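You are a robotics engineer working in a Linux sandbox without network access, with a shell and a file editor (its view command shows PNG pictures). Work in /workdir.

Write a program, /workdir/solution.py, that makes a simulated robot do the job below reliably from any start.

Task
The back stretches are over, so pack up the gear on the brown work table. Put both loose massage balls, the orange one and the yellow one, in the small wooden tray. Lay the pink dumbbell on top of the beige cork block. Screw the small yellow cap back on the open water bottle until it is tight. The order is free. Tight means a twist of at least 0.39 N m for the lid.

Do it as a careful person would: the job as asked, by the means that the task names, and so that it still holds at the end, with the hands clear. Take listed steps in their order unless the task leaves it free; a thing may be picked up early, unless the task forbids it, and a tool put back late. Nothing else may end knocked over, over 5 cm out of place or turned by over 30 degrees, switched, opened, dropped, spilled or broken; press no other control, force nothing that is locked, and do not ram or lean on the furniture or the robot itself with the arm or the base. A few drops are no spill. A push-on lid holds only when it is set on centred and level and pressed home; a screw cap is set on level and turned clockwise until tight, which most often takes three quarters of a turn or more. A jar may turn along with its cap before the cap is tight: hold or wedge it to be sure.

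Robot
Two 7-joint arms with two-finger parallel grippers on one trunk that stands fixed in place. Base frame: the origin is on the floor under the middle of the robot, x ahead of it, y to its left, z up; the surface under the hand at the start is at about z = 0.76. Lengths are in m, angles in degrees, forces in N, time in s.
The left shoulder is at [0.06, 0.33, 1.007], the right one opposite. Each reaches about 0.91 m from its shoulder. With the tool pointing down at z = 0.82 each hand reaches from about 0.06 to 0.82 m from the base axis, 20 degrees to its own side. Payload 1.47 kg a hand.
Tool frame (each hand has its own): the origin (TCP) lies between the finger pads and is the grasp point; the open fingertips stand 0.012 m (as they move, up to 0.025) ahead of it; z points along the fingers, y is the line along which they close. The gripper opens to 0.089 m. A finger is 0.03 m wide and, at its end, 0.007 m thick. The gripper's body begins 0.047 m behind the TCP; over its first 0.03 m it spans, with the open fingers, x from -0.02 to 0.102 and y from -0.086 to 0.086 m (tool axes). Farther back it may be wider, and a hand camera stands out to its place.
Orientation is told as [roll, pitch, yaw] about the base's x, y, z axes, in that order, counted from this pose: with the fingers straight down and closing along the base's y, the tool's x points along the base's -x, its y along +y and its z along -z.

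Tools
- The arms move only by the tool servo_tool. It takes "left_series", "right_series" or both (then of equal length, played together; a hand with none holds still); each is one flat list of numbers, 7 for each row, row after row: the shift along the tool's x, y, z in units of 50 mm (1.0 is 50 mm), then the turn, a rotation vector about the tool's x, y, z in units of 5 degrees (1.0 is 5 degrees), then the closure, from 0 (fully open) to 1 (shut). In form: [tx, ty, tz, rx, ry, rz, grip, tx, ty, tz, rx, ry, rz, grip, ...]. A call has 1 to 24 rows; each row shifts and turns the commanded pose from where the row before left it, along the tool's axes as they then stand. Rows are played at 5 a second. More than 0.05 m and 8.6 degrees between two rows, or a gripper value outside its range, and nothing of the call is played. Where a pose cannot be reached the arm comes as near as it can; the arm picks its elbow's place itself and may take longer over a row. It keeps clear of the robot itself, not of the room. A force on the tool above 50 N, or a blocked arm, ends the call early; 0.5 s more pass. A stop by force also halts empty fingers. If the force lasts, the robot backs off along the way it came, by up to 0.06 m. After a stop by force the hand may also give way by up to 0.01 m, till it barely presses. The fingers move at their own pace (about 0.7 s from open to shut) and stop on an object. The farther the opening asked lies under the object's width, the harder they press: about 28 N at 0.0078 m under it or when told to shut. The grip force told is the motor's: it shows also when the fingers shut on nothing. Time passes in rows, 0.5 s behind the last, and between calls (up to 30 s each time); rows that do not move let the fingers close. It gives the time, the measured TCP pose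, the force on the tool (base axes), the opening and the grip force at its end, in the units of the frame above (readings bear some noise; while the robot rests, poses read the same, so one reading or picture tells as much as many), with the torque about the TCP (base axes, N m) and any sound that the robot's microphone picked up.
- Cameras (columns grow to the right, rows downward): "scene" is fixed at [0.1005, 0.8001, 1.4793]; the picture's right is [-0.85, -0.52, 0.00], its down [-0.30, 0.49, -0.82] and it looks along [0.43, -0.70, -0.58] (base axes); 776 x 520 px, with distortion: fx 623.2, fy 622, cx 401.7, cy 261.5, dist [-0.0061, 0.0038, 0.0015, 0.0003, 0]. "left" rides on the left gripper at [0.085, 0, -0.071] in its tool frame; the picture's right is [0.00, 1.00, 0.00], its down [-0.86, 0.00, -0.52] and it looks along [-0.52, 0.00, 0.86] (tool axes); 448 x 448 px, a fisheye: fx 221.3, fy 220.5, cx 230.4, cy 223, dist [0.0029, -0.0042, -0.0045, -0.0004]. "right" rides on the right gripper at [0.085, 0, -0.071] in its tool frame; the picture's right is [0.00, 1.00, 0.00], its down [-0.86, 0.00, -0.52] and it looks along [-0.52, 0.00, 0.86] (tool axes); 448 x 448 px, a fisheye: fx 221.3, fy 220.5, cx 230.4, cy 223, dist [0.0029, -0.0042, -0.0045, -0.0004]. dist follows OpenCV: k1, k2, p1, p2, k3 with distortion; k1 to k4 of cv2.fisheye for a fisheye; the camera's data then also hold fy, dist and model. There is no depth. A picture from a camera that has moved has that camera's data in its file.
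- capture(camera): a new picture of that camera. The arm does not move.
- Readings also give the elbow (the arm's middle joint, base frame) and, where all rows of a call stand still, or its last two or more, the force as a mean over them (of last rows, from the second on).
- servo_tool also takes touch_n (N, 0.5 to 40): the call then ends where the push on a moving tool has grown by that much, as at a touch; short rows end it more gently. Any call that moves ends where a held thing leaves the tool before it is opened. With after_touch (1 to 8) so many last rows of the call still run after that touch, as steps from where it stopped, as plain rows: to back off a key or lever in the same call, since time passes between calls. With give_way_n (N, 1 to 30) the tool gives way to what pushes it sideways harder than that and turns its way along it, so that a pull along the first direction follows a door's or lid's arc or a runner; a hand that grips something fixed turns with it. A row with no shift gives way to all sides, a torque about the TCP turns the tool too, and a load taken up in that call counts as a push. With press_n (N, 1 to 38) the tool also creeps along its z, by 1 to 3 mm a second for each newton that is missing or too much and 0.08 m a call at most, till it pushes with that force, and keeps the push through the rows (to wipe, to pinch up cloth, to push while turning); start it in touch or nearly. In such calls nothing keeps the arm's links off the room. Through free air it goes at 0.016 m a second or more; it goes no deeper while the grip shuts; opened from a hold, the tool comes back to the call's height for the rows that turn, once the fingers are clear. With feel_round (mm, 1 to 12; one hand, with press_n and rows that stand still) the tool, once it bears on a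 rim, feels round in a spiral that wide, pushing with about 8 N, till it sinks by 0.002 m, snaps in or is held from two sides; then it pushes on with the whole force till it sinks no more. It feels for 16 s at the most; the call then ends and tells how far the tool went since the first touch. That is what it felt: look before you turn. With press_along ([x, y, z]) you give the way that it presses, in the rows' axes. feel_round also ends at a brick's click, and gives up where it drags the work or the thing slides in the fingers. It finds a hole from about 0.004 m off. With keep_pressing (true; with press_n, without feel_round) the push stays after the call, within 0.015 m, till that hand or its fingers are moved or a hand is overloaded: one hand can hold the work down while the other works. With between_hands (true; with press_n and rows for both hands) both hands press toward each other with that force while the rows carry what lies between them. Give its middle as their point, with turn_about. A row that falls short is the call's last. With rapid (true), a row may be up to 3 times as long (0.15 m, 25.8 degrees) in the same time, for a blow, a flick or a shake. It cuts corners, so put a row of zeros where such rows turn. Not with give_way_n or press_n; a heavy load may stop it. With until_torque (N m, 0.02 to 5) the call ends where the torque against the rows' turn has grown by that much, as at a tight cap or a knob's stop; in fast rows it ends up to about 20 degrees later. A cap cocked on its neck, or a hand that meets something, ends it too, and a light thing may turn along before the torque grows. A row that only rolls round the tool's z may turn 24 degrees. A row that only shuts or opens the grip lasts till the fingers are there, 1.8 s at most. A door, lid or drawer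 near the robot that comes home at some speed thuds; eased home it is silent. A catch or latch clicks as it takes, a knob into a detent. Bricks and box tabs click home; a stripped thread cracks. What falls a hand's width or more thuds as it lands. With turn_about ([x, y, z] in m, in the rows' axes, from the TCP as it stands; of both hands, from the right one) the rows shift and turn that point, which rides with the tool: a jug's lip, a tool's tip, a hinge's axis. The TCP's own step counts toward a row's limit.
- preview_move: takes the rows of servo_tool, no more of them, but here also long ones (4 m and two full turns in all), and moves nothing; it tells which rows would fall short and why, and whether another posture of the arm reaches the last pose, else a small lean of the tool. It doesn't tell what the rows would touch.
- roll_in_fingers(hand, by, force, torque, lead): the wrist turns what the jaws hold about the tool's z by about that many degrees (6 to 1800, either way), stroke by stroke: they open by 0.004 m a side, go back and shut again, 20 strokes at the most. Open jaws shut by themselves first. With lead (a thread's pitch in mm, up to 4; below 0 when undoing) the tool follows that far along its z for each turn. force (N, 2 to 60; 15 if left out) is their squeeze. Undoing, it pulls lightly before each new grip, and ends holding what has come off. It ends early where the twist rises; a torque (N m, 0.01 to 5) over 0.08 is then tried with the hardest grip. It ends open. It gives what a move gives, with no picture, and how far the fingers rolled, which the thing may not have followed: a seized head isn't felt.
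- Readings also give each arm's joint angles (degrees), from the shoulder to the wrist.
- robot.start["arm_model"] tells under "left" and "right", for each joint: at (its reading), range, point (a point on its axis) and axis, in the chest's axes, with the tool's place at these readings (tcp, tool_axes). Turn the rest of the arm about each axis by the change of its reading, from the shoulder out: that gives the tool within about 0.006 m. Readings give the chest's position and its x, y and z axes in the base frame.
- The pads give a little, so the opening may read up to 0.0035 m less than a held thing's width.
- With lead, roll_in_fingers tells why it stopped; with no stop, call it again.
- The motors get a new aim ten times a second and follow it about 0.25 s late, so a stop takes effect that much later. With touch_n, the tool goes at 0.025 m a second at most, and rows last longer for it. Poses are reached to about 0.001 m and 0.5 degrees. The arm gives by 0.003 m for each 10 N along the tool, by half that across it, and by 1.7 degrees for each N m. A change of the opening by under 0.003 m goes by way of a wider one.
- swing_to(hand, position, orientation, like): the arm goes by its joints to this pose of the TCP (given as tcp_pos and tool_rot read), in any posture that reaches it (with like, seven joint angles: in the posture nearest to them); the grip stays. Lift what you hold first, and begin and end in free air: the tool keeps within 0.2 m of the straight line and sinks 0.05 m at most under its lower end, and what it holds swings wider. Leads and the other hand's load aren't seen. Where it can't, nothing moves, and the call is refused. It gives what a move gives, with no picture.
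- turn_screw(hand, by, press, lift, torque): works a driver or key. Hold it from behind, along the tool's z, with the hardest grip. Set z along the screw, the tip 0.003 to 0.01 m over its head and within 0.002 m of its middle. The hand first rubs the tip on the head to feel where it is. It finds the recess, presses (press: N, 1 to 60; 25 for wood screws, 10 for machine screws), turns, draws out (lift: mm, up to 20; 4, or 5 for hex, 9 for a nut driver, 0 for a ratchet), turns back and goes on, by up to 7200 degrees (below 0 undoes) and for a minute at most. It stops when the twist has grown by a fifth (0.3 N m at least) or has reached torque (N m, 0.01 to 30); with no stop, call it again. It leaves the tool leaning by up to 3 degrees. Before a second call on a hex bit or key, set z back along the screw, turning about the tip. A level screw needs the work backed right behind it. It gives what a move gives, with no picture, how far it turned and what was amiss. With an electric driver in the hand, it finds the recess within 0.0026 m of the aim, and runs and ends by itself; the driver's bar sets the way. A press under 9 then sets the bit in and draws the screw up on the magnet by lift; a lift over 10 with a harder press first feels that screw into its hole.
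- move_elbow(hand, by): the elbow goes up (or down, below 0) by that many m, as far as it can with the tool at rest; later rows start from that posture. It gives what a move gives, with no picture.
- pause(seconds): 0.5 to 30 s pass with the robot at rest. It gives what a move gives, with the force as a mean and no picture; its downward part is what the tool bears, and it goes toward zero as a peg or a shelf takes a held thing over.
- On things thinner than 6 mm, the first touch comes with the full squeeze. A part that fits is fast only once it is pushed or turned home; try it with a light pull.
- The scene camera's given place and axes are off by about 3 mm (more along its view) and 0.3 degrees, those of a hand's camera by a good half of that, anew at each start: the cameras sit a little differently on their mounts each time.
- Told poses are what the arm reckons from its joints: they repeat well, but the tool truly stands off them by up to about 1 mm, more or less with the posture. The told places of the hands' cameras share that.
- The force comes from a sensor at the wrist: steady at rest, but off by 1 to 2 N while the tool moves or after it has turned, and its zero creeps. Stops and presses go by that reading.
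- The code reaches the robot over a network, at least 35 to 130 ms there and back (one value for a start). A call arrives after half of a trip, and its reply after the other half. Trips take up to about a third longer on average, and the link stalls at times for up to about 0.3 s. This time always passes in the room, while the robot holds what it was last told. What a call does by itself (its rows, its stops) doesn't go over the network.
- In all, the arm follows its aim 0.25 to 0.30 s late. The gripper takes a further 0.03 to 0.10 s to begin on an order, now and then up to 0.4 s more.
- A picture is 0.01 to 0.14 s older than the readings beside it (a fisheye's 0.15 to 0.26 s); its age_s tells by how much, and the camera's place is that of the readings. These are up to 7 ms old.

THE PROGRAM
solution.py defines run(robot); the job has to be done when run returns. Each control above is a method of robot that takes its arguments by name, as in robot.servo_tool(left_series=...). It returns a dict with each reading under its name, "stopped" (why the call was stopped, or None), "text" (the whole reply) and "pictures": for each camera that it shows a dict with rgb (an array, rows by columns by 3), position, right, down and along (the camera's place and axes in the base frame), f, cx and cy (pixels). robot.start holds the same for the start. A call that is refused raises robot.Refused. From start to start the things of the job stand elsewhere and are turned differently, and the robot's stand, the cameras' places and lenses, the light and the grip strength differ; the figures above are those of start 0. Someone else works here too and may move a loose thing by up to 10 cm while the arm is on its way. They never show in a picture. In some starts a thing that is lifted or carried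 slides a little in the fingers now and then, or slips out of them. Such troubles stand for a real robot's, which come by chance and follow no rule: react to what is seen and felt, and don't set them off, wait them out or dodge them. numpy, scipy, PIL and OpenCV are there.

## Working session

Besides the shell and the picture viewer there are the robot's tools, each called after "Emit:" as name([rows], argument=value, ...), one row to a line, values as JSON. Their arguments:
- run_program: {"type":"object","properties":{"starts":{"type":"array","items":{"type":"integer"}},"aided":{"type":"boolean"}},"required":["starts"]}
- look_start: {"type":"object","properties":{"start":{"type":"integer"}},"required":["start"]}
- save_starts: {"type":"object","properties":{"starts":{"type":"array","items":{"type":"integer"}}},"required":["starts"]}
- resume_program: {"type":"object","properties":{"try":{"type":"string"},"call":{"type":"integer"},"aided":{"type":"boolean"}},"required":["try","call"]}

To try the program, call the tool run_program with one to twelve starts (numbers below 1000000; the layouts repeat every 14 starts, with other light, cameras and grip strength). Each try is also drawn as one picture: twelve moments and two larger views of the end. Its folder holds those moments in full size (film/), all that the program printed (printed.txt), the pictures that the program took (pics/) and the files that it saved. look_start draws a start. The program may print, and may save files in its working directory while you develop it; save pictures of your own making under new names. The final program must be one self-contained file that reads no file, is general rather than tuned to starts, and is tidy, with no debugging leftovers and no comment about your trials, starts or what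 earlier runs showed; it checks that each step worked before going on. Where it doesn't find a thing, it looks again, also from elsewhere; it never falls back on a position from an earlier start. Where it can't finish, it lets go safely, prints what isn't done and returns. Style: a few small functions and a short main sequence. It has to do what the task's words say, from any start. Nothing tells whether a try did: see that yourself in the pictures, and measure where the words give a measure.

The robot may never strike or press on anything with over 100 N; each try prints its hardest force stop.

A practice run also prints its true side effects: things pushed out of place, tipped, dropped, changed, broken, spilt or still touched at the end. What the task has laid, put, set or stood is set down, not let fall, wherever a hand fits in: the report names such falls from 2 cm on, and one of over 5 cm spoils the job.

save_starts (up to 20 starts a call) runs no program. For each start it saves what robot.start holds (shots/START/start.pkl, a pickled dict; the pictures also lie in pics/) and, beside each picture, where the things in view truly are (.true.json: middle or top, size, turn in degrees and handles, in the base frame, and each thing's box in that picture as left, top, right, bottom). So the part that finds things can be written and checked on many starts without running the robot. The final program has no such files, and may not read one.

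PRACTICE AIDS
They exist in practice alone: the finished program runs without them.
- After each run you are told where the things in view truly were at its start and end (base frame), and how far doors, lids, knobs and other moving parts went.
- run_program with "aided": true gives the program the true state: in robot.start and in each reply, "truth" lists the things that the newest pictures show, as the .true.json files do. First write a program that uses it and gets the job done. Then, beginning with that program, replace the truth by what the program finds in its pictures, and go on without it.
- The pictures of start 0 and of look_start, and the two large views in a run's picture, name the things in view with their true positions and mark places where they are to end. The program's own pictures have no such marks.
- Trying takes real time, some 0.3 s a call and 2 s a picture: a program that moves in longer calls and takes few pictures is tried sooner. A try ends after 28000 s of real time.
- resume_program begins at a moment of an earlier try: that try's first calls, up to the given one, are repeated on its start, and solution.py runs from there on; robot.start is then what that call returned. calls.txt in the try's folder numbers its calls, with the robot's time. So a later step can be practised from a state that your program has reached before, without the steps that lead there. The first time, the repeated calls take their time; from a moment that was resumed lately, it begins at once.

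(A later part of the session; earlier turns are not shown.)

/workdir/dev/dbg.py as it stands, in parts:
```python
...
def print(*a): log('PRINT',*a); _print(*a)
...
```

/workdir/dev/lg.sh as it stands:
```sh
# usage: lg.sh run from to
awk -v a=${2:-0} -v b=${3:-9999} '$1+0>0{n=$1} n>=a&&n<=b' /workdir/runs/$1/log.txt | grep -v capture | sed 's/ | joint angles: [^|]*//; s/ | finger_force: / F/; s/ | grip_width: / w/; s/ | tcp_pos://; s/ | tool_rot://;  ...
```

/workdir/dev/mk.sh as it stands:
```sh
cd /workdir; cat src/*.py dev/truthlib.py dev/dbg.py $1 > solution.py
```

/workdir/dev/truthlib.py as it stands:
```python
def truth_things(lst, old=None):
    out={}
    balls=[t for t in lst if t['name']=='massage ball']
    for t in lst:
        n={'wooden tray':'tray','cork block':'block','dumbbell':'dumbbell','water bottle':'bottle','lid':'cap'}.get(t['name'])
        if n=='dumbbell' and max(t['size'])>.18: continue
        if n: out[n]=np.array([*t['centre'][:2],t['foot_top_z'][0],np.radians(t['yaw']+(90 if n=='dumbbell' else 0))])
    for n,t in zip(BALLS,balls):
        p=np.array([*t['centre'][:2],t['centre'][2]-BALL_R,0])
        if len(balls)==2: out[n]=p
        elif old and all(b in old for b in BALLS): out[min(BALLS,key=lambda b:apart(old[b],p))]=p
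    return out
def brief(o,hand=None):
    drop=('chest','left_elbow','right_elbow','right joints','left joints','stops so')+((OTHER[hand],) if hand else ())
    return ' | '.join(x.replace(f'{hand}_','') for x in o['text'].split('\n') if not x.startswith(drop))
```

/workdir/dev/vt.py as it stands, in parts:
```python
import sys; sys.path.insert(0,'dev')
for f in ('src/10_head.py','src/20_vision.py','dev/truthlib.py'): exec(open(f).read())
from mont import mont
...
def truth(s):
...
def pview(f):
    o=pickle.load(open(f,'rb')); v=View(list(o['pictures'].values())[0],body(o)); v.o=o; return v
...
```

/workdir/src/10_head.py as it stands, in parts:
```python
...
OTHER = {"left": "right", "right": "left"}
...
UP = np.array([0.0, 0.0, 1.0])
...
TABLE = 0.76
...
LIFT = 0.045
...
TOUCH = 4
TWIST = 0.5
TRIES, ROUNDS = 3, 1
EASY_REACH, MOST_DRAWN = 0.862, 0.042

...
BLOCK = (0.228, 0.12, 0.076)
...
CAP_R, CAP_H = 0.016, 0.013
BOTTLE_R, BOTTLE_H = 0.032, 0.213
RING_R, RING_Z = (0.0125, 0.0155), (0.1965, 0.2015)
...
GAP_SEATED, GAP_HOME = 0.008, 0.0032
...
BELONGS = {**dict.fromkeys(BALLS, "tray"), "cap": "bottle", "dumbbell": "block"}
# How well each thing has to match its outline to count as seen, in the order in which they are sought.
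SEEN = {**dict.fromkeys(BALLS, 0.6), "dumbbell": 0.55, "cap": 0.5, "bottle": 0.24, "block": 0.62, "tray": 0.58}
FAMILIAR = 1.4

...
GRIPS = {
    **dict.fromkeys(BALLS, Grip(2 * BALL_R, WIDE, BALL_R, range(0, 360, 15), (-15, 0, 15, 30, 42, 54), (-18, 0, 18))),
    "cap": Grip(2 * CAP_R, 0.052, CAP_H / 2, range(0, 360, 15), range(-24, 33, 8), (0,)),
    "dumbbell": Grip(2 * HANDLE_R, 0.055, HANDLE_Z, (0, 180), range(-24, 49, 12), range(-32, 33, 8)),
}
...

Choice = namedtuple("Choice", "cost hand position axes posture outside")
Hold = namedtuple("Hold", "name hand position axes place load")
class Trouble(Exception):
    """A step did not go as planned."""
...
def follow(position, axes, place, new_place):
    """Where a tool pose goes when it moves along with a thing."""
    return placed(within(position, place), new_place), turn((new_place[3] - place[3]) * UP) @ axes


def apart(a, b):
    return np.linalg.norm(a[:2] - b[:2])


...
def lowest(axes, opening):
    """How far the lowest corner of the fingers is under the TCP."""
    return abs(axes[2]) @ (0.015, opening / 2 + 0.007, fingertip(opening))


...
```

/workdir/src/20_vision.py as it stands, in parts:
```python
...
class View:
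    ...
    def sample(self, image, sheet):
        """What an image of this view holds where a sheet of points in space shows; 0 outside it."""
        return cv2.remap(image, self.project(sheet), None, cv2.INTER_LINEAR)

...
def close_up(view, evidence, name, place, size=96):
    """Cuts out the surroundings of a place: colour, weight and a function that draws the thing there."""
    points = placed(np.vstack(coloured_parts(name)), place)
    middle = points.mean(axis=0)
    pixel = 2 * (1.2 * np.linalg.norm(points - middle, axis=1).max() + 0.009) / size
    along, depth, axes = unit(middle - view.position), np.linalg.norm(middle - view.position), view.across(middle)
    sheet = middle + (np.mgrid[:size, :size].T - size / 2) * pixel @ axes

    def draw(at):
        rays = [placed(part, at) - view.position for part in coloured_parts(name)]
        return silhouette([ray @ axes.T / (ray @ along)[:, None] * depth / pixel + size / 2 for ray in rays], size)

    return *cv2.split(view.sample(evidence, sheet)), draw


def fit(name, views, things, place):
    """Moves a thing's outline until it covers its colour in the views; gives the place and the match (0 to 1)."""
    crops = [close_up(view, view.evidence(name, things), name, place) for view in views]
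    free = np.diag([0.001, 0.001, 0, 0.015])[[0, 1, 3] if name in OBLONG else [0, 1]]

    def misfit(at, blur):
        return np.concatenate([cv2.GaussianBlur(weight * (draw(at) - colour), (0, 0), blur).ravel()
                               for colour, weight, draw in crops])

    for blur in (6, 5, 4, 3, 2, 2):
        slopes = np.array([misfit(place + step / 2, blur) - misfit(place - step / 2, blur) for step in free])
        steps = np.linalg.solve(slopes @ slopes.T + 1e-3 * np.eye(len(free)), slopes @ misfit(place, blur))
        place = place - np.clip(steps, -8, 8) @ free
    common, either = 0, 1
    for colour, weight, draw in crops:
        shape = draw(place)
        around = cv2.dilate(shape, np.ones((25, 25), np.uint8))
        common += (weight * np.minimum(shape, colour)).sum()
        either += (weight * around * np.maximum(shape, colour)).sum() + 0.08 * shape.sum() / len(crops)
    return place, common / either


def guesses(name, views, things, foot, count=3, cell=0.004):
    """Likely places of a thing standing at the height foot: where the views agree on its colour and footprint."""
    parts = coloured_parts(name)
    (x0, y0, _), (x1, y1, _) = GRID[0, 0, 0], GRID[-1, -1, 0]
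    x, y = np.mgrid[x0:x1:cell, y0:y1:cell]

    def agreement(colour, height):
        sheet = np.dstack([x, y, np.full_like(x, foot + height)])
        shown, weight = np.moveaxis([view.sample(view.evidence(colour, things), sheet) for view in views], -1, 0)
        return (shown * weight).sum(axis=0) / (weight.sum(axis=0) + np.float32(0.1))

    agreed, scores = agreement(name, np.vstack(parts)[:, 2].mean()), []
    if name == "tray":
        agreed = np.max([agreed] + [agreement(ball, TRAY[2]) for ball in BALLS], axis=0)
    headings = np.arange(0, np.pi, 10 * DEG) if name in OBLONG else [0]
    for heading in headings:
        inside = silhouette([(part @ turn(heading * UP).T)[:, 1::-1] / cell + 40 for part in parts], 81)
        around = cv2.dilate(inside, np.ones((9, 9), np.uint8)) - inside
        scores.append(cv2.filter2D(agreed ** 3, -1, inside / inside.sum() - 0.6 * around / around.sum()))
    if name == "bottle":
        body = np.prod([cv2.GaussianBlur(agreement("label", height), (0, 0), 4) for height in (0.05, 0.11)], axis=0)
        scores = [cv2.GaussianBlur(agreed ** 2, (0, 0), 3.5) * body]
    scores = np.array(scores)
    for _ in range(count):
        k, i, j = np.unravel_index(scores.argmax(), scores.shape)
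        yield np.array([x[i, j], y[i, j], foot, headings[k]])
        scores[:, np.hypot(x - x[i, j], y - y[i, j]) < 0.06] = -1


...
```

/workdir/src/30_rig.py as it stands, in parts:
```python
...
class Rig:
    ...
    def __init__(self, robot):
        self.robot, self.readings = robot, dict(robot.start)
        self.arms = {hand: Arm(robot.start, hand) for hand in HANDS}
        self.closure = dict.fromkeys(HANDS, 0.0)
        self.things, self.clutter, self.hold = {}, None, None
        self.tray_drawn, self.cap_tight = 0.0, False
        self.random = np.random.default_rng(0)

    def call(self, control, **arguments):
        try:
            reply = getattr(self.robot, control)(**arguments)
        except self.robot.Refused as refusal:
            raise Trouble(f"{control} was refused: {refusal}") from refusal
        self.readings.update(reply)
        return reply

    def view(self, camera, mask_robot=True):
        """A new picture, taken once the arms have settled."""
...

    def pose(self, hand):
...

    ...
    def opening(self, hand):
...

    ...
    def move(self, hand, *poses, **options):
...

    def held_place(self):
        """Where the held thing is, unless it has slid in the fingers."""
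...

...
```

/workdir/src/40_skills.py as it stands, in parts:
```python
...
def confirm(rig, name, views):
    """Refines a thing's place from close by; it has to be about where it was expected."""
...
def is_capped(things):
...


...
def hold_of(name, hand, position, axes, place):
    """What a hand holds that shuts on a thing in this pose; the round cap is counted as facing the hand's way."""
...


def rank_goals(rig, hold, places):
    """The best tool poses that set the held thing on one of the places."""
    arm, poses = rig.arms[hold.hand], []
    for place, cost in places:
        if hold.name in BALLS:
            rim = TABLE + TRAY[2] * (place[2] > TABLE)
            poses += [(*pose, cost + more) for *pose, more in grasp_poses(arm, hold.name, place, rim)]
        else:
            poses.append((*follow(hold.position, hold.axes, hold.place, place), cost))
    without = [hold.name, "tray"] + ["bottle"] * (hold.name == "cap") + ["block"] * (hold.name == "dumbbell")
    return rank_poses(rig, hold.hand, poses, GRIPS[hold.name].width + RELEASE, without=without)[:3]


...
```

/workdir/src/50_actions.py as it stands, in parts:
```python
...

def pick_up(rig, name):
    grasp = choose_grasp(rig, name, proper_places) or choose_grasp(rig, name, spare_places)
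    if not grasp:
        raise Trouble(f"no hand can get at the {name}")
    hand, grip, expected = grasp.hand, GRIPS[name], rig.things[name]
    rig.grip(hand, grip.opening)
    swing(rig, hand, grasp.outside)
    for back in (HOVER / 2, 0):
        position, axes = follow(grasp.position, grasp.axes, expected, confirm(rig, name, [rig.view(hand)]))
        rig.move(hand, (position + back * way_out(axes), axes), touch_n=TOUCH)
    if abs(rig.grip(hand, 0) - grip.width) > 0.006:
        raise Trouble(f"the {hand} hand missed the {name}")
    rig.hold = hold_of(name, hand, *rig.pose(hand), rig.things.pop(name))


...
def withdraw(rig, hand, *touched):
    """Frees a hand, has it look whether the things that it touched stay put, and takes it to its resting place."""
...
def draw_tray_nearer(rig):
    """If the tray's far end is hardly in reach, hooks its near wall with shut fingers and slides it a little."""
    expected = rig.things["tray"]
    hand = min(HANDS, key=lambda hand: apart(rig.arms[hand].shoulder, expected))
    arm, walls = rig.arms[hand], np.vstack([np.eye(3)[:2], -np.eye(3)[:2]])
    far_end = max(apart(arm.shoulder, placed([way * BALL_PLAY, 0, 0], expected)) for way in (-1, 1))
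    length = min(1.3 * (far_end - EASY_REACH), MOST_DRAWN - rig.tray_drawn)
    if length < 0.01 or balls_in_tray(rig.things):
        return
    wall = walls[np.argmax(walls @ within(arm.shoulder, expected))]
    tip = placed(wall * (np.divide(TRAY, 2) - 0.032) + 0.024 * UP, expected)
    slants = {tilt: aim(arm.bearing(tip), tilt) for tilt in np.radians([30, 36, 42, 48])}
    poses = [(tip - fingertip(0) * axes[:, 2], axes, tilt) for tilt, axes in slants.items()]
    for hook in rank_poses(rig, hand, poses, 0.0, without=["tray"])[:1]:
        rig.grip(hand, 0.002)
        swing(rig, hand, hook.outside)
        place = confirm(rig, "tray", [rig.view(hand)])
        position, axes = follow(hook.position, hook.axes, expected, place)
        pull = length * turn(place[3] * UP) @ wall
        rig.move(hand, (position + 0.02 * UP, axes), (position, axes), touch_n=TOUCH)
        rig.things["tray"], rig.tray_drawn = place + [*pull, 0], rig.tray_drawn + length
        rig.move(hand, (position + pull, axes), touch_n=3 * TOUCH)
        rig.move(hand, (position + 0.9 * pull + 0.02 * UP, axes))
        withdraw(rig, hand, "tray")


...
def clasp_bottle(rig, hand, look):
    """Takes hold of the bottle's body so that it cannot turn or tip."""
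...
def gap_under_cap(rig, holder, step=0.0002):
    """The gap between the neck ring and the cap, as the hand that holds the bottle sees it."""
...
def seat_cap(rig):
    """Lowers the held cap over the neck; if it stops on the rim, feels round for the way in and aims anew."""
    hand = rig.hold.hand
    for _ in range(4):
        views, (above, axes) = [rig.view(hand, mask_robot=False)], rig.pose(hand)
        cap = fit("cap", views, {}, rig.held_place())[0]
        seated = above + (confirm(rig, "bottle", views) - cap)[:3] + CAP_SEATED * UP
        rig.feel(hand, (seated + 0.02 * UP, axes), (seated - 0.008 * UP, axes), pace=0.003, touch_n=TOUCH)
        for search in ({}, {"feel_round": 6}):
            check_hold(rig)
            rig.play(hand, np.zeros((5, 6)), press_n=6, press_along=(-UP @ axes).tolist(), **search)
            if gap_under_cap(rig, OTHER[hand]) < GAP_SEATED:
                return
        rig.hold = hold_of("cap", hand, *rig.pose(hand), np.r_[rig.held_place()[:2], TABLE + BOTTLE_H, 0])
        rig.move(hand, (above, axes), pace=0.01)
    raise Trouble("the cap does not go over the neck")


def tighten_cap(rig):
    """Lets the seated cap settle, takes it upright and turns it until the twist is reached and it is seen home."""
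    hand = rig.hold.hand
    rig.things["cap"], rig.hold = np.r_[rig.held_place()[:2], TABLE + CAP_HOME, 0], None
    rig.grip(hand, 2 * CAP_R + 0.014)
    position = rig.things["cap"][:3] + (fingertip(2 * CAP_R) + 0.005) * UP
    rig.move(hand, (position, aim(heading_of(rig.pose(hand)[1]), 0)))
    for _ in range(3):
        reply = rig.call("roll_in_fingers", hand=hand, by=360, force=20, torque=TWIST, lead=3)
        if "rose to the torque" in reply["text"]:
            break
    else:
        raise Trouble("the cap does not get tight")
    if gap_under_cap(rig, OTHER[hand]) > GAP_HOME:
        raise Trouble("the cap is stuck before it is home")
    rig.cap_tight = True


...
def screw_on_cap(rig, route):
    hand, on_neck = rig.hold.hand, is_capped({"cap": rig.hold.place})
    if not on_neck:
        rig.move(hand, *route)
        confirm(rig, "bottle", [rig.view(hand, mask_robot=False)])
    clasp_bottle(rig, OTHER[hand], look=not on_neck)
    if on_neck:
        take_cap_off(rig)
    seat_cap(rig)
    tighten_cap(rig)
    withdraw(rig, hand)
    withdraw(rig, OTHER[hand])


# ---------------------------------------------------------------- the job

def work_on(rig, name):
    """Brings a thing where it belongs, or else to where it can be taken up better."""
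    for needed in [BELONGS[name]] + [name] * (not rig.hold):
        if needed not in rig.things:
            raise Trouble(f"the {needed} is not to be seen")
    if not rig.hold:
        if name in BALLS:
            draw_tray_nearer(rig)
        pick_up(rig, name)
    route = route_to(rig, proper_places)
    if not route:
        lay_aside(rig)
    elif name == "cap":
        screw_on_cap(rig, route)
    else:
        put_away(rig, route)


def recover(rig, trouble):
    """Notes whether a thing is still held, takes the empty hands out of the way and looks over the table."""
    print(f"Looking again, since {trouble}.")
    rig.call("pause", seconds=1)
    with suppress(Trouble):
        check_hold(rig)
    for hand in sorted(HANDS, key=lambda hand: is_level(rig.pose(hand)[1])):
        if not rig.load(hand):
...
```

```bash
cd /workdir && python3 - <<'E'
def sub(p,*pairs):
    s=open(p).read()
    for a,b in pairs:
        if isinstance(a,tuple):
            i=s.index(a[0]); j=s.index(a[1],i); s=s[:i]+b+s[j:]
        else:
            assert s.count(a)==1,(a,s.count(a)); s=s.replace(a,b)
    open(p,'w').write(s)
import inspect
open('dev/sub.py','w').write('''def sub(p,*pairs):
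    s=open(p).read()
    for a,b in pairs:
        if isinstance(a,tuple):
            i=s.index(a[0]); j=s.index(a[1],i) if a[1] else len(s); s=s[:i]+b+s[j:]
        else:
            assert s.count(a)==1,(a,s.count(a)); s=s.replace(a,b)
    open(p,'w').write(s)
H,V,R,S,A=['/workdir/src/'+n+'.py' for n in ('10_head','20_vision','30_rig','40_skills','50_actions')]
''')
sub('src/10_head.py',('EASY_REACH, MOST_DRAWN = 0.862, 0.042','EASY_REACH, MOST_DRAWN = 0.875, 0.036'),('FAMILIAR = 1.4','FAMILIAR = 1.7'))
sub('src/20_vision.py',
('''    return *cv2.split(view.sample(evidence, sheet)), draw
''','''    return *cv2.split(view.sample(evidence, sheet)), draw, pixel


def overlap(crops, place, slack=0.007):
    """How well a thing's outline covers its colour (0 to 1), where each camera may be off by some slack."""
    common, either = 0, 1
    for colour, weight, draw, pixel in crops:
        shape, margin = draw(place), int(slack / pixel)
        gains = cv2.matchTemplate(np.pad(weight * colour, margin), shape, cv2.TM_CCORR)
        shape = np.roll(shape, np.subtract(np.unravel_index(gains.argmax(), gains.shape), margin), (0, 1))
        around = cv2.dilate(shape, np.ones((25, 25), np.uint8))
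        common += (weight * np.minimum(shape, colour)).sum()
        either += (weight * around * np.maximum(shape, colour)).sum() + 0.08 * shape.sum() / len(crops)
    return common / either
'''),
('colour, weight and a function that draws the thing there.','colour, weight, a function that draws the thing, and the pixel size.'),
('for colour, weight, draw in crops])','for colour, weight, draw, _ in crops])'),
(('    common, either = 0, 1\n    for colour, weight, draw in crops:','\n\ndef guesses'),'    return place, overlap(crops, place)\n'))
sub('src/30_rig.py',('self.tray_drawn, self.cap_tight = 0.0, False','self.tray_home, self.cap_tight = None, False'))
sub('src/40_skills.py',
('''            poses.append((*follow(hold.position, hold.axes, hold.place, place), cost))
''','''            position, axes = follow(hold.position, hold.axes, hold.place, place)
            position[2] = max(position[2], TABLE + 0.002 + lowest(axes, GRIPS[hold.name].width))
            poses.append((position, axes, cost))
'''))
sub('src/50_actions.py',
('''    length = min(1.3 * (far_end - EASY_REACH), MOST_DRAWN - rig.tray_drawn)
    if length < 0.01 or''','''    drawn = 0 if rig.tray_home is None else apart(rig.tray_home, expected)
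    length = min(far_end - EASY_REACH, MOST_DRAWN - drawn)
    if length < 0.009 or'''),
('''        rig.things["tray"], rig.tray_drawn = place + [*pull, 0], rig.tray_drawn + length
''','''        rig.things["tray"], rig.tray_home = place + [*pull, 0], rig.tray_home if drawn else place
'''),
('''            if gap_under_cap(rig, OTHER[hand]) < GAP_SEATED:
                return
        rig.hold = hold_of("cap", hand, *rig.pose(hand), np.r_[rig.held_place()[:2], TABLE + BOTTLE_H, 0])
''','''            gap = gap_under_cap(rig, OTHER[hand])
            if gap < GAP_SEATED:
                return
        if np.isfinite(gap):
            rig.hold = hold_of("cap", hand, *rig.pose(hand), np.r_[rig.held_place()[:2], TABLE + RING_Z[1] + gap, 0])
'''),
(('    if gap_under_cap(rig, OTHER[hand]) > GAP_HOME:','# ---------------------------------------------------------------- the job'),'''    withdraw(rig, hand)
    if gap_under_cap(rig, OTHER[hand]) > GAP_HOME:
        raise Trouble("the cap is stuck before it is home")
    rig.cap_tight = True


def screw_on_cap(rig, route):
    hand = rig.hold.hand
    rig.move(hand, *route)
    confirm(rig, "bottle", [rig.view(hand, mask_robot=False)])
    clasp_bottle(rig, OTHER[hand], look=True)
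    seat_cap(rig)
    tighten_cap(rig)
    withdraw(rig, OTHER[hand])


def take_cap_off(rig):
    """Undoes a cap that went on badly, so that it can be seated anew."""
    hand = rig.hold.hand
    rig.things["cap"], rig.hold = rig.hold.place, None
    clasp_bottle(rig, OTHER[hand], look=False)
    rig.call("roll_in_fingers", hand=hand, by=-720, force=20, torque=2 * TWIST, lead=-3)
    if abs(rig.opening(hand) - 2 * CAP_R) > 0.004:
        raise Trouble("the cap does not come off again")
    position, axes = rig.pose(hand)
    rig.hold = hold_of("cap", hand, position, axes, rig.things.pop("cap"))
    rig.move(hand, (position + LIFT * UP, axes), touch_n=2 * TOUCH)
    withdraw(rig, OTHER[hand])


'''),
('''        pick_up(rig, name)
''','''        pick_up(rig, name)
        if is_capped({name: rig.hold.place}):
            take_cap_off(rig)
'''))
E
grep -h "roll_in.*-540" runs/017_*/log.txt | sed 's/.*fingers rolled//'
cat > dev/sv.py <<'E'
# survey matches: true vs best false
exec(open('dev/off.py').read())
for run in sys.argv[1:]:
    vs=[pview(f) for f in sorted(glob.glob(f'{run}/p*.pkl'))[:5]]; T=truth(int(run.split('start')[1])%14)
    things={}; out=''
    for name in SEEN:
        feet=[TABLE]+[TABLE+BLOCK[2]]*(name in BELONGS)
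        c=[fit(name,vs,things,g) for foot in feet for g in guesses(name,vs,things,foot)]
        t=vs[-1].o['T'].get(name,T.get(name))
        if t is None: t=max(c,key=lambda x:x[1])[0]
        good=[x for x in c if np.linalg.norm(x[0][:3]-t[:3])<.02]; bad=[x[1] for x in c if np.linalg.norm(x[0][:3]-t[:3])>=.02]
        g=max(good,key=lambda x:x[1]) if good else (t,0); things[name]=g[0]
        out+=f' {name[:3]} {g[1]:.2f}/{max(bad+[0]):.2f}({apart(g[0],t)*1000:.0f})'
    print(run[5:],out,flush=True)
E
python3 dev/sv.py runs/017_* runs/015_start1
```

```text
: -340.0 | strokes: 3 | stopped: it has come off its thread and is still held
: -160.0 | strokes: 2 | stopped: it has come off its thread and is still held
: -340.0 | strokes: 3 | stopped: it has come off its thread and is still held
: -150.0 | strokes: 2 | stopped: it has come off its thread and is still held
: -330.0 | strokes: 3 | stopped: it has come off its thread and is still held
: -340.0 | strokes: 3 | stopped: it has come off its thread and is still held
: -160.0 | strokes: 2 | stopped: it has come off its thread and is still held
017_start0  ora 0.78/0.55(5) yel 0.80/0.36(4) dum 0.82/0.32(6) cap 0.79/0.36(6) bot 0.46/0.22(5) blo 0.89/0.00(5) tra 0.91/0.00(4)
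017_start11  ora 0.80/0.58(3) yel 0.86/0.49(3) dum 0.80/0.33(5) cap 0.83/0.51(2) bot 0.49/0.22(3) blo 0.93/0.53(4) tra 0.89/0.00(4)
017_start13  ora 0.80/0.55(2) yel 0.83/0.39(4) dum 0.83/0.28(2) cap 0.83/0.24(2) bot 0.36/0.22(12) blo 0.92/0.00(4) tra 0.91/0.00(3)
017_start2  ora 0.86/0.54(1) yel 0.85/0.38(1) dum 0.82/0.70(1) cap 0.84/0.31(2) bot 0.50/0.23(4) blo 0.94/0.00(4) tra 0.92/0.00(2)
017_start3  ora 0.84/0.54(2) yel 0.83/0.42(4) dum 0.82/0.35(5) cap 0.80/0.32(3) bot 0.49/0.23(2) blo 0.87/0.00(5) tra 0.90/0.00(1)
017_start9  ora 0.74/0.53(6) yel 0.85/0.32(4) dum 0.81/0.33(4) cap 0.83/0.32(4) bot 0.59/0.17(4) blo 0.78/0.73(8) tra 0.91/0.00(4)
015_start1  ora 0.83/0.52(3) yel 0.83/0.43(6) dum 0.79/0.36(9) cap 0.83/0.27(4) bot 0.52/0.27(5) blo 0.86/0.00(6) tra 0.92/0.00(5)
```

```bash
cd /workdir && python3 - <<'E'
exec(open('dev/sub.py').read())
sub(V,('''        return np.concatenate([cv2.GaussianBlur(weight * (draw(at) - colour), (0, 0), blur).ravel()
                               for colour, weight, draw, _ in crops])''','''        return np.concatenate([cv2.GaussianBlur(crop.weight * (crop.draw(at) - crop.colour), (0, 0), blur).ravel()
                               / (crop.depth + 0.1) for crop in crops])'''),
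('return *cv2.split(view.sample(evidence, sheet)), draw, pixel','return Crop(*cv2.split(view.sample(evidence, sheet)), draw, pixel, depth)'),
('for colour, weight, draw, pixel in crops:','for colour, weight, draw, pixel, _ in crops:'),
(': colour, weight, a function that draws the thing, and the pixel size.',', with a function that draws the thing in them.'))
sub(H,('Choice = namedtuple','Crop = namedtuple("Crop", "colour weight draw pixel depth")\nChoice = namedtuple'),('"bottle": 0.24','"bottle": 0.31'),('"cap": 0.5,','"cap": 0.55,'),('BALLS, 0.6)','BALLS, 0.63)'))
E
python3 dev/sv.py runs/017_* runs/015_start1; sh dev/mk.sh
```

```text
017_start0  ora 0.78/0.55(6) yel 0.80/0.36(4) dum 0.81/0.31(6) cap 0.78/0.36(6) bot 0.46/0.22(5) blo 0.89/0.00(4) tra 0.91/0.00(4)
017_start11  ora 0.80/0.58(4) yel 0.86/0.47(3) dum 0.80/0.29(3) cap 0.83/0.41(3) bot 0.49/0.22(2) blo 0.93/0.53(4) tra 0.89/0.00(5)
017_start13  ora 0.79/0.55(1) yel 0.83/0.39(4) dum 0.83/0.27(3) cap 0.83/0.24(2) bot 0.43/0.22(10) blo 0.92/0.00(12) tra 0.91/0.00(3)
017_start2  ora 0.86/0.53(1) yel 0.85/0.37(1) dum 0.82/0.67(2) cap 0.84/0.33(3) bot 0.50/0.22(4) blo 0.94/0.00(3) tra 0.93/0.00(2)
017_start3  ora 0.84/0.54(1) yel 0.83/0.42(3) dum 0.82/0.34(6) cap 0.80/0.32(3) bot 0.49/0.23(3) blo 0.87/0.00(5) tra 0.90/0.00(1)
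017_start9  ora 0.75/0.57(6) yel 0.85/0.32(4) dum 0.81/0.33(4) cap 0.83/0.32(5) bot 0.59/0.17(4) blo 0.78/0.74(4) tra 0.91/0.00(4)
015_start1  ora 0.83/0.52(3) yel 0.83/0.39(5) dum 0.79/0.35(9) cap 0.83/0.26(3) bot 0.52/0.27(4) blo 0.86/0.00(6) tra 0.92/0.00(5)
```

Emit:
run_program(starts=[4,5,6,7,8,10,12], aided=true)

```text
start 4: the program ran to its end; ended at 220 s after 130 calls; force stops 0; side effects: none; picture: runs/018_start4/film.png
truly, at the start (base frame, m): massage ball middle [0.622, 0.002, 0.791], turned -136.0 degrees; wooden tray middle [0.818, -0.148, 0.774], turned -158.0 degrees; massage ball middle [0.764, -0.329, 0.791], turned 136.0 degrees; dumbbell middle [0.704, 0.256, 0.785], turned -3.0 degrees; cork block middle [0.454, 0.239, 0.798], turned 38.0 degrees; water bottle middle [0.378, 0.02, 0.866], turned -143.0 degrees
truly, at the end (base frame, m): massage ball middle [0.854, -0.132, 0.797], turned -156.0 degrees; wooden tray middle [0.818, -0.147, 0.774], turned -157.0 degrees; massage ball middle [0.787, -0.157, 0.797], turned 143.0 degrees; dumbbell middle [0.452, 0.241, 0.861], turned -52.0 degrees; cork block middle [0.454, 0.239, 0.798], turned 38.0 degrees; water bottle middle [0.378, 0.02, 0.866], turned -141.0 degrees; timer dial middle [0.453, -0.428, 0.843], turned to 0.0 degrees (shut 0.0, open 240.0); timer start button middle [0.383, -0.428, 0.83], slid to -0.0 (shut 0.0, open 0.002); hold timer middle [0.42, -0.43, 0.795], turned 180.0 degrees; massager power button middle [0.48, -0.58, 0.821], slid to -0.0 (shut 0.0, open 0.002); right massage head middle [0.413, -0.625, 0.832], turned to 0.0 degrees (shut 0.0, open 360.0); left massage head middle [0.541, -0.625, 0.832], turned to -0.0 degrees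 (shut 0.0, open 360.0); lid middle [0.378, 0.02, 0.97], turned -8.0 degrees; back massager middle [0.48, -0.62, 0.79], turned 180.0 degrees
truly, parts that move: timer dial turns from 0 (shut) to 240 (open) degrees: 0 at the start, 0 to 0 on the way, 0 at the end; timer start button slides from 0 (shut) to 2 (open) mm: -0 at the start, -0 to -0 on the way, -0 at the end; massager power button slides from 0 (shut) to 2 (open) mm: -0 at the start, -0 to -0 on the way, -0 at the end; right massage head turns from 0 (shut) to 360 (open) degrees: 0 at the start, 0 to 0 on the way, 0 at the end; left massage head turns from 0 (shut) to 360 (open) degrees: -0 at the start, -0 to -0 on the way, -0 at the end
The gear is packed up.

start 5: the program ran to its end; ended at 213 s after 126 calls; force stops 0; side effects: none; picture: runs/018_start5/film.png
truly, at the start (base frame, m): massage ball middle [0.488, 0.158, 0.791], turned 62.0 degrees; wooden tray middle [0.824, -0.152, 0.774], turned -77.0 degrees; massage ball middle [0.629, -0.074, 0.791], turned -1.0 degrees; dumbbell middle [0.684, 0.179, 0.785], turned -68.0 degrees; cork block middle [0.564, 0.388, 0.798], turned -39.0 degrees; water bottle middle [0.416, 0.026, 0.866], turned 170.0 degrees; timer dial middle [0.453, -0.378, 0.843], turned to 0.0 degrees (shut 0.0, open 240.0); lid middle [0.52, -0.17, 0.766], turned -90.0 degrees; timer start button middle [0.383, -0.378, 0.83], slid to -0.0 (shut 0.0, open 0.002); hold timer middle [0.42, -0.38, 0.795], turned 180.0 degrees
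truly, at the end (base frame, m): massage ball middle [0.813, -0.118, 0.797], turned 16.0 degrees; wooden tray middle [0.82, -0.155, 0.774], turned -79.0 degrees; massage ball middle [0.833, -0.178, 0.797], turned -80.0 degrees; dumbbell middle [0.56, 0.387, 0.861], turned -130.0 degrees; cork block middle [0.564, 0.388, 0.798], turned -39.0 degrees; water bottle middle [0.416, 0.026, 0.866], turned 170.0 degrees; timer dial middle [0.453, -0.378, 0.843], turned to 0.0 degrees (shut 0.0, open 240.0); timer start button middle [0.383, -0.378, 0.83], slid to -0.0 (shut 0.0, open 0.002); hold timer middle [0.42, -0.38, 0.795], turned 180.0 degrees; massager power button middle [0.48, -0.53, 0.821], slid to -0.0 (shut 0.0, open 0.002); right massage head middle [0.413, -0.575, 0.832], turned to 0.0 degrees (shut 0.0, open 360.0); left massage head middle [0.541, -0.575, 0.832], turned to -0.0 degrees (shut 0.0, open 360.0); back massager middle [0.48, -0.57, 0.79], turned 180.0 degrees; lid middle [0.416, 0.026, 0.97], turned 70.0 degrees
truly, parts that move: timer dial turns from 0 (shut) to 240 (open) degrees: 0 at the start, 0 to 0 on the way, 0 at the end; timer start button slides from 0 (shut) to 2 (open) mm: -0 at the start, -0 to -0 on the way, -0 at the end; massager power button slides from 0 (shut) to 2 (open) mm: -0 at the start, -0 to -0 on the way, -0 at the end; right massage head turns from 0 (shut) to 360 (open) degrees: 0 at the start, 0 to 0 on the way, 0 at the end; left massage head turns from 0 (shut) to 360 (open) degrees: -0 at the start, -0 to -0 on the way, -0 at the end
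The gear is packed up.

start 6: the program ran to its end; ended at 221 s after 130 calls; force stops 0; side effects: none; picture: runs/018_start6/film.png
truly, at the start (base frame, m): massage ball middle [0.502, 0.071, 0.791], turned -177.0 degrees; wooden tray middle [0.687, -0.01, 0.774], turned 163.0 degrees; massage ball middle [0.558, -0.421, 0.791], turned 87.0 degrees; dumbbell middle [0.825, 0.325, 0.785], turned 54.0 degrees; cork block middle [0.489, 0.306, 0.798], turned 128.0 degrees; water bottle middle [0.405, -0.258, 0.866], turned 161.0 degrees; timer start button middle [0.383, -0.428, 0.83], slid to -0.0 (shut 0.0, open 0.002); timer dial middle [0.453, -0.428, 0.843], turned to 0.0 degrees (shut 0.0, open 240.0); lid middle [0.52, -0.22, 0.766], turned -90.0 degrees; hold timer middle [0.42, -0.43, 0.795], turned 180.0 degrees
truly, at the end (base frame, m): massage ball middle [0.721, -0.018, 0.797], turned -178.0 degrees; wooden tray middle [0.687, -0.007, 0.774], turned 165.0 degrees; massage ball middle [0.654, 0.002, 0.797], turned 118.0 degrees; dumbbell middle [0.487, 0.308, 0.861], turned 38.0 degrees; cork block middle [0.489, 0.306, 0.798], turned 128.0 degrees; water bottle middle [0.405, -0.257, 0.866], turned 166.0 degrees; lid middle [0.405, -0.257, 0.97], turned 82.0 degrees; timer dial middle [0.453, -0.428, 0.843], turned to 0.0 degrees (shut 0.0, open 240.0); timer start button middle [0.383, -0.428, 0.83], slid to -0.0 (shut 0.0, open 0.002); hold timer middle [0.42, -0.43, 0.795], turned 180.0 degrees; massager power button middle [0.48, -0.58, 0.821], slid to -0.0 (shut 0.0, open 0.002); right massage head middle [0.413, -0.625, 0.832], turned to 0.0 degrees (shut 0.0, open 360.0); left massage head middle [0.541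, -0.625, 0.832], turned to -0.0 degrees (shut 0.0, open 360.0); back massager middle [0.48, -0.62, 0.79], turned 180.0 degrees
truly, parts that move: timer start button slides from 0 (shut) to 2 (open) mm: -0 at the start, -0 to -0 on the way, -0 at the end; timer dial turns from 0 (shut) to 240 (open) degrees: 0 at the start, 0 to 0 on the way, 0 at the end; left massage head turns from 0 (shut) to 360 (open) degrees: -0 at the start, -0 to -0 on the way, -0 at the end; massager power button slides from 0 (shut) to 2 (open) mm: -0 at the start, -0 to -0 on the way, -0 at the end; right massage head turns from 0 (shut) to 360 (open) degrees: 0 at the start, 0 to 0 on the way, 0 at the end
The gear is packed up.

start 7: the program ran to its end; ended at 225 s after 131 calls; force stops 0; side effects: none; picture: runs/018_start7/film.png
truly, at the start (base frame, m): massage ball middle [0.43, -0.176, 0.791], turned -65.0 degrees; wooden tray middle [0.735, -0.047, 0.774], turned -21.0 degrees; massage ball middle [0.787, -0.374, 0.791], turned 27.0 degrees; dumbbell middle [0.688, 0.244, 0.785], turned 24.0 degrees; cork block middle [0.461, 0.294, 0.798], turned 130.0 degrees; water bottle middle [0.533, 0.078, 0.866], turned -174.0 degrees; timer start button middle [0.383, -0.428, 0.83], slid to -0.0 (shut 0.0, open 0.002); timer dial middle [0.453, -0.428, 0.843], turned to 0.0 degrees (shut 0.0, open 240.0); lid middle [0.52, -0.22, 0.766], turned -90.0 degrees; hold timer middle [0.42, -0.43, 0.795], turned 180.0 degrees
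truly, at the end (base frame, m): massage ball middle [0.771, -0.06, 0.797], turned -71.0 degrees; wooden tray middle [0.734, -0.049, 0.774], turned -21.0 degrees; massage ball middle [0.704, -0.036, 0.797], turned 22.0 degrees; dumbbell middle [0.461, 0.296, 0.861], turned 40.0 degrees; cork block middle [0.461, 0.294, 0.798], turned 130.0 degrees; water bottle middle [0.533, 0.078, 0.866], turned -175.0 degrees; timer dial middle [0.453, -0.428, 0.843], turned to 0.0 degrees (shut 0.0, open 240.0); timer start button middle [0.383, -0.428, 0.83], slid to -0.0 (shut 0.0, open 0.002); hold timer middle [0.42, -0.43, 0.795], turned 180.0 degrees; massager power button middle [0.48, -0.58, 0.821], slid to -0.0 (shut 0.0, open 0.002); lid middle [0.533, 0.078, 0.97], turned -56.0 degrees; right massage head middle [0.413, -0.625, 0.832], turned to 0.0 degrees (shut 0.0, open 360.0); left massage head middle [0.541, -0.625, 0.832], turned to -0.0 degrees (shut 0.0, open 360.0); back massager middle [0.48, -0.62, 0.79], turned 180.0 degrees
truly, parts that move: timer start button slides from 0 (shut) to 2 (open) mm: -0 at the start, -0 to -0 on the way, -0 at the end; timer dial turns from 0 (shut) to 240 (open) degrees: 0 at the start, 0 to 0 on the way, 0 at the end; massager power button slides from 0 (shut) to 2 (open) mm: -0 at the start, -0 to -0 on the way, -0 at the end; right massage head turns from 0 (shut) to 360 (open) degrees: 0 at the start, 0 to 0 on the way, 0 at the end; left massage head turns from 0 (shut) to 360 (open) degrees: -0 at the start, -0 to -0 on the way, -0 at the end
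The gear is packed up.

start 8: the program ran to its end; ended at 218 s after 127 calls; force stops 0; side effects: none; picture: runs/018_start8/film.png
truly, at the start (base frame, m): massage ball middle [0.424, -0.197, 0.791], turned -10.0 degrees; wooden tray middle [0.619, -0.009, 0.774], turned -115.0 degrees; massage ball middle [0.858, -0.173, 0.791], turned 114.0 degrees; dumbbell middle [0.816, 0.272, 0.785], turned 122.0 degrees; cork block middle [0.552, 0.303, 0.798], turned -173.0 degrees; water bottle middle [0.403, 0.017, 0.866], turned -39.0 degrees; lid middle [0.52, -0.22, 0.766], turned -90.0 degrees; timer dial middle [0.453, -0.428, 0.843], turned to 0.0 degrees (shut 0.0, open 240.0); timer start button middle [0.383, -0.428, 0.83], slid to -0.0 (shut 0.0, open 0.002)
truly, at the end (base frame, m): massage ball middle [0.639, 0.026, 0.797], turned 11.0 degrees; wooden tray middle [0.621, -0.008, 0.774], turned -115.0 degrees; massage ball middle [0.605, -0.041, 0.797], turned 149.0 degrees; dumbbell middle [0.549, 0.304, 0.861], turned 97.0 degrees; cork block middle [0.552, 0.303, 0.798], turned -173.0 degrees; water bottle middle [0.403, 0.017, 0.866], turned -39.0 degrees; timer dial middle [0.453, -0.428, 0.843], turned to 0.0 degrees (shut 0.0, open 240.0); timer start button middle [0.383, -0.428, 0.83], slid to -0.0 (shut 0.0, open 0.002); hold timer middle [0.42, -0.43, 0.795], turned 180.0 degrees; massager power button middle [0.48, -0.58, 0.821], slid to -0.0 (shut 0.0, open 0.002); right massage head middle [0.413, -0.625, 0.832], turned to 0.0 degrees (shut 0.0, open 360.0); left massage head middle [0.541, -0.625, 0.832], turned to -0.0 degrees (shut 0.0, open 360.0); lid middle [0.403, 0.017, 0.97], turned -29.0 degrees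; back massager middle [0.48, -0.62, 0.79], turned 180.0 degrees
truly, parts that move: timer dial turns from 0 (shut) to 240 (open) degrees: 0 at the start, 0 to 0 on the way, 0 at the end; timer start button slides from 0 (shut) to 2 (open) mm: -0 at the start, -0 to -0 on the way, -0 at the end; left massage head turns from 0 (shut) to 360 (open) degrees: -0 at the start, -0 to -0 on the way, -0 at the end; massager power button slides from 0 (shut) to 2 (open) mm: -0 at the start, -0 to -0 on the way, -0 at the end; right massage head turns from 0 (shut) to 360 (open) degrees: 0 at the start, 0 to 0 on the way, 0 at the end
The gear is packed up.

start 10: the program ran to its end; ended at 259 s after 166 calls; force stops 0; side effects: none; picture: runs/018_start10/film.png
truly, at the start (base frame, m): massage ball middle [0.443, -0.231, 0.791], turned 159.0 degrees; wooden tray middle [0.629, -0.044, 0.774], turned -99.0 degrees; massage ball middle [0.835, -0.288, 0.791], turned 42.0 degrees; dumbbell middle [0.788, 0.261, 0.785], turned -103.0 degrees; cork block middle [0.456, 0.152, 0.798], turned -12.0 degrees; water bottle middle [0.637, -0.253, 0.866], turned 89.0 degrees; timer dial middle [0.453, -0.428, 0.843], turned to 0.0 degrees (shut 0.0, open 240.0); timer start button middle [0.383, -0.428, 0.83], slid to -0.0 (shut 0.0, open 0.002); hold timer middle [0.42, -0.43, 0.795], turned 180.0 degrees; lid middle [0.52, -0.22, 0.766], turned -90.0 degrees
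truly, at the end (base frame, m): massage ball middle [0.636, -0.008, 0.797], turned -180.0 degrees; wooden tray middle [0.63, -0.044, 0.774], turned -99.0 degrees; massage ball middle [0.624, -0.08, 0.797], turned 92.0 degrees; dumbbell middle [0.456, 0.156, 0.861], turned -101.0 degrees; cork block middle [0.458, 0.15, 0.798], turned -12.0 degrees; water bottle middle [0.637, -0.253, 0.866], turned 89.0 degrees; timer dial middle [0.453, -0.428, 0.843], turned to 0.0 degrees (shut 0.0, open 240.0); timer start button middle [0.383, -0.428, 0.83], slid to -0.0 (shut 0.0, open 0.002); hold timer middle [0.42, -0.43, 0.795], turned 180.0 degrees; massager power button middle [0.48, -0.58, 0.821], slid to -0.0 (shut 0.0, open 0.002); right massage head middle [0.413, -0.625, 0.832], turned to 0.0 degrees (shut 0.0, open 360.0); left massage head middle [0.541, -0.625, 0.832], turned to -0.0 degrees (shut 0.0, open 360.0); back massager middle [0.48, -0.62, 0.79], turned 180.0 degrees; lid middle [0.449, -0.19, 0.766], turned -101.0 degrees
truly, parts that move: timer dial turns from 0 (shut) to 240 (open) degrees: 0 at the start, 0 to 0 on the way, 0 at the end; timer start button slides from 0 (shut) to 2 (open) mm: -0 at the start, -0 to -0 on the way, -0 at the end; massager power button slides from 0 (shut) to 2 (open) mm: -0 at the start, -0 to -0 on the way, -0 at the end; right massage head turns from 0 (shut) to 360 (open) degrees: 0 at the start, 0 to 0 on the way, 0 at the end; left massage head turns from 0 (shut) to 360 (open) degrees: -0 at the start, -0 to -0 on the way, -0 at the end
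Looking again, since the left arm was stopped: stopped (left hand): the arm was blocked (hand on something outside); the commanded pose is now the measured one.
Looking again, since the left arm was stopped: stopped (left hand): the arm was blocked; the commanded pose is now the measured one.
Looking again, since the left arm was stopped: stopped (left hand): the arm was blocked (hand on something outside); the commanded pose is now the measured one.
Not done: cap.

start 12: the program ran to its end; ended at 233 s after 129 calls; force stops 0; side effects: none; picture: runs/018_start12/film.png
truly, at the start (base frame, m): massage ball middle [0.602, -0.146, 0.791], turned -142.0 degrees; wooden tray middle [0.759, -0.106, 0.774], turned -81.0 degrees; massage ball middle [0.824, -0.245, 0.791], turned -73.0 degrees; dumbbell middle [0.736, 0.313, 0.785], turned -54.0 degrees; cork block middle [0.481, 0.287, 0.798], turned -16.0 degrees; water bottle middle [0.462, -0.136, 0.866], turned 176.0 degrees; timer start button middle [0.383, -0.428, 0.83], slid to -0.0 (shut 0.0, open 0.002); timer dial middle [0.453, -0.428, 0.843], turned to 0.0 degrees (shut 0.0, open 240.0)
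truly, at the end (base frame, m): massage ball middle [0.751, -0.068, 0.797], turned -132.0 degrees; wooden tray middle [0.757, -0.105, 0.774], turned -81.0 degrees; massage ball middle [0.764, -0.139, 0.797], turned 68.0 degrees; dumbbell middle [0.48, 0.289, 0.861], turned -105.0 degrees; cork block middle [0.481, 0.287, 0.798], turned -16.0 degrees; water bottle middle [0.462, -0.137, 0.866], turned 176.0 degrees; timer dial middle [0.453, -0.428, 0.843], turned to 0.0 degrees (shut 0.0, open 240.0); lid middle [0.462, -0.137, 0.97], turned -65.0 degrees; timer start button middle [0.383, -0.428, 0.83], slid to -0.0 (shut 0.0, open 0.002); hold timer middle [0.42, -0.43, 0.795], turned 180.0 degrees; massager power button middle [0.48, -0.58, 0.821], slid to -0.0 (shut 0.0, open 0.002); right massage head middle [0.413, -0.625, 0.832], turned to 0.0 degrees (shut 0.0, open 360.0); left massage head middle [0.541, -0.625, 0.832], turned to -0.0 degrees (shut 0.0, open 360.0); back massager middle [0.48, -0.62, 0.79], turned 180.0 degrees
truly, parts that move: timer start button slides from 0 (shut) to 2 (open) mm: -0 at the start, -0 to -0 on the way, -0 at the end; timer dial turns from 0 (shut) to 240 (open) degrees: 0 at the start, 0 to 0 on the way, 0 at the end; massager power button slides from 0 (shut) to 2 (open) mm: -0 at the start, -0 to -0 on the way, -0 at the end; right massage head turns from 0 (shut) to 360 (open) degrees: 0 at the start, 0 to 0 on the way, 0 at the end; left massage head turns from 0 (shut) to 360 (open) degrees: -0 at the start, -0 to -0 on the way, -0 at the end
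The gear is packed up.
```

```bash
cd /workdir && sh dev/lg.sh 018_start10 | grep -B6 -A3 "PRINT.*blocked" | grep -v FIND | cut -c1-200 | head -34; grep -B1 "PRINT.*blocked" runs/018_start10/log.txt | grep -o "joint angles: [^|]*"
```

```text
64 sv right 2 @98.5 [0.5213,-0.2197,0.7864] [0.0,0.0,-149.6] f [-0.1,-0.2,0.0] t [0.03,-0.01,0.01] w0.0313 F27.8
65 sv right 21 @104.8 [0.6386,-0.2514,1.038] [-0.2,0.0,-45.4] f [3.2,-1.4,0.4] t [0.21,0.48,-0.01] w0.0313 F27.5
 FIT bottle [ 0.6379 -0.2543 0.76 0. ] 0.59 err [ 0.9 -1.3 0. ] -0.0
68 sv left 2 @108.1 [0.42,0.4,1.1602] [-0.3,25.7,168.6] f [2.9,2.2,-4.2] t [-0.35,0.13,-0.18] w0.0887 F0.0
69 swing_to left 0 @110.5 [0.7315,0.1757,1.0891] [-12.9,54.2,150.3] f [3.2,2.9,-4.2] t [-0.37,-0.22,-0.44] w0.0887 F0.1
70 swing_to left 0 @112.5 [0.7417,0.0148,0.8811] [7.9,74.2,174.9] f [3.0,2.8,-3.4] t [-0.23,-0.37,-0.51] w0.0887 F0.1| the left wrist leant on something,up to 19 N | stopped (left hand): the arm was b
PRINT Looking again,since the left arm was stopped: stopped (left hand): the arm was blocked (hand on something outside)
72 sv left 4 @115.5 [0.6761,0.0297,0.8989] [8.0,74.1,175.1] f [3.3,3.0,-3.8] t [-0.25,-0.39,-0.54] w0.0887 F0.0| the left wrist leant on something,up to 7 N
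73 swing_to left 0 @118.3 [0.672,0.3152,0.9695] [9.6,36.1,-165.2] f [3.2,2.5,-4.3] t [-0.31,-0.01,-0.23] w0.0887 F0.1
74 swing_to left 0 @120.2 [0.4204,0.3994,1.16] [0.0,26.1,168.7] f [3.1,1.9,-4.5] t [-0.32,0.14,-0.17] w0.0887 F0.0
--
85 sv right 6 @136.1 [0.6377,-0.2542,1.0388] [-0.2,0.0,-45.5] f [3.2,-1.2,0.7] t [0.19,0.48,-0.02] w0.0313 F27.9
 FIT bottle [ 0.6377 -0.2547 0.76 0. ] 0.56 err [ 0.7 -1.7 0. ] -0.0
88 sv left 2 @140.0 [0.4198,0.3996,1.1597] [0.1,26.0,168.8] f [3.4,2.4,-4.5] t [-0.39,0.17,-0.2] w0.0887 F0.0
89 swing_to left 0 @142.9 [0.7312,0.1776,1.0887] [-12.5,54.2,150.8] f [3.3,3.1,-4.5] t [-0.41,-0.26,-0.46] w0.0887 F0.1
90 swing_to left 0 @145.0 [0.742,0.0157,0.8817] [7.4,74.3,175.1] f [2.9,2.6,-4.0] t [-0.25,-0.44,-0.49] w0.0887 F0.1| the left wrist leant on something,up to 23 N | stopped (left hand): the arm was bl
PRINT Looking again,since the left arm was stopped: stopped (left hand): the arm was blocked
92 sv left 4 @148.7 [0.6766,0.0291,0.9006] [7.8,74.4,175.0] f [3.5,3.2,-3.5] t [-0.24,-0.35,-0.57] w0.0887 F0.1| the left wrist leant on something,up to 13 N
93 swing_to left 0 @150.8 [0.6718,0.3141,0.9713] [9.6,36.0,-165.0] f [3.5,3.1,-4.3] t [-0.38,0.02,-0.29] w0.0887 F0.0
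94 swing_to left 0 @152.7 [0.42,0.3993,1.1601] [0.0,25.9,168.5] f [3.2,2.2,-5.2] t [-0.38,0.11,-0.19] w0.0887 F0.1
--
105 sv right 6 @169.7 [0.6374,-0.2548,1.0379] [-0.2,0.0,-45.5] f [3.2,-1.5,0.3] t [0.23,0.49,-0.01] w0.0313 F27.8
 FIT bottle [ 0.6377 -0.2543 0.76 0. ] 0.55 err [ 0.7 -1.3 0. ] -0.0
108 sv left 2 @172.5 [0.4211,0.4002,1.1601] [0.1,25.7,168.7] f [3.4,2.4,-4.5] t [-0.39,0.18,-0.2] w0.0887 F0.0
109 swing_to left 0 @175.5 [0.7324,0.1782,1.0878] [-12.7,53.9,150.8] f [3.1,2.8,-4.4] t [-0.37,-0.26,-0.42] w0.0887 F0.1
110 swing_to left 0 @177.5 [0.7435,0.0212,0.8772] [6.8,73.2,175.1] f [3.2,2.6,-3.7] t [-0.24,-0.39,-0.51] w0.0887 F0.1| the left wrist leant on something,up to 53 N | stopped (left hand): the arm was 
PRINT Looking again,since the left arm was stopped: stopped (left hand): the arm was blocked (hand on something outside)
112 sv left 4 @181.2 [0.6777,0.0336,0.8971] [6.9,73.3,174.9] f [3.3,3.2,-3.6] t [-0.25,-0.37,-0.56] w0.0887 F0.1| the left wrist leant on something,up to 10 N
113 swing_to left 0 @183.3 [0.67,0.3124,0.9741] [9.7,35.9,-165.7] f [3.2,2.5,-4.4] t [-0.32,-0.02,-0.23] w0.0887 F0.1
114 swing_to left 0 @185.3 [0.4194,0.3999,1.1603] [-0.2,25.9,168.6] f [3.2,2.8,-4.7] t [-0.45,0.13,-0.21] w0.0887 F0.1
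joint angles: [62.7, 65.2, -48.0, 100.5, 10.5, -38.2, 41.4] 
joint angles: [63.0, 65.2, -48.0, 100.6, 11.7, -37.8, 40.5] 
joint angles: [62.0, 64.3, -46.6, 100.7, 11.6, -37.0, 39.2] 
```

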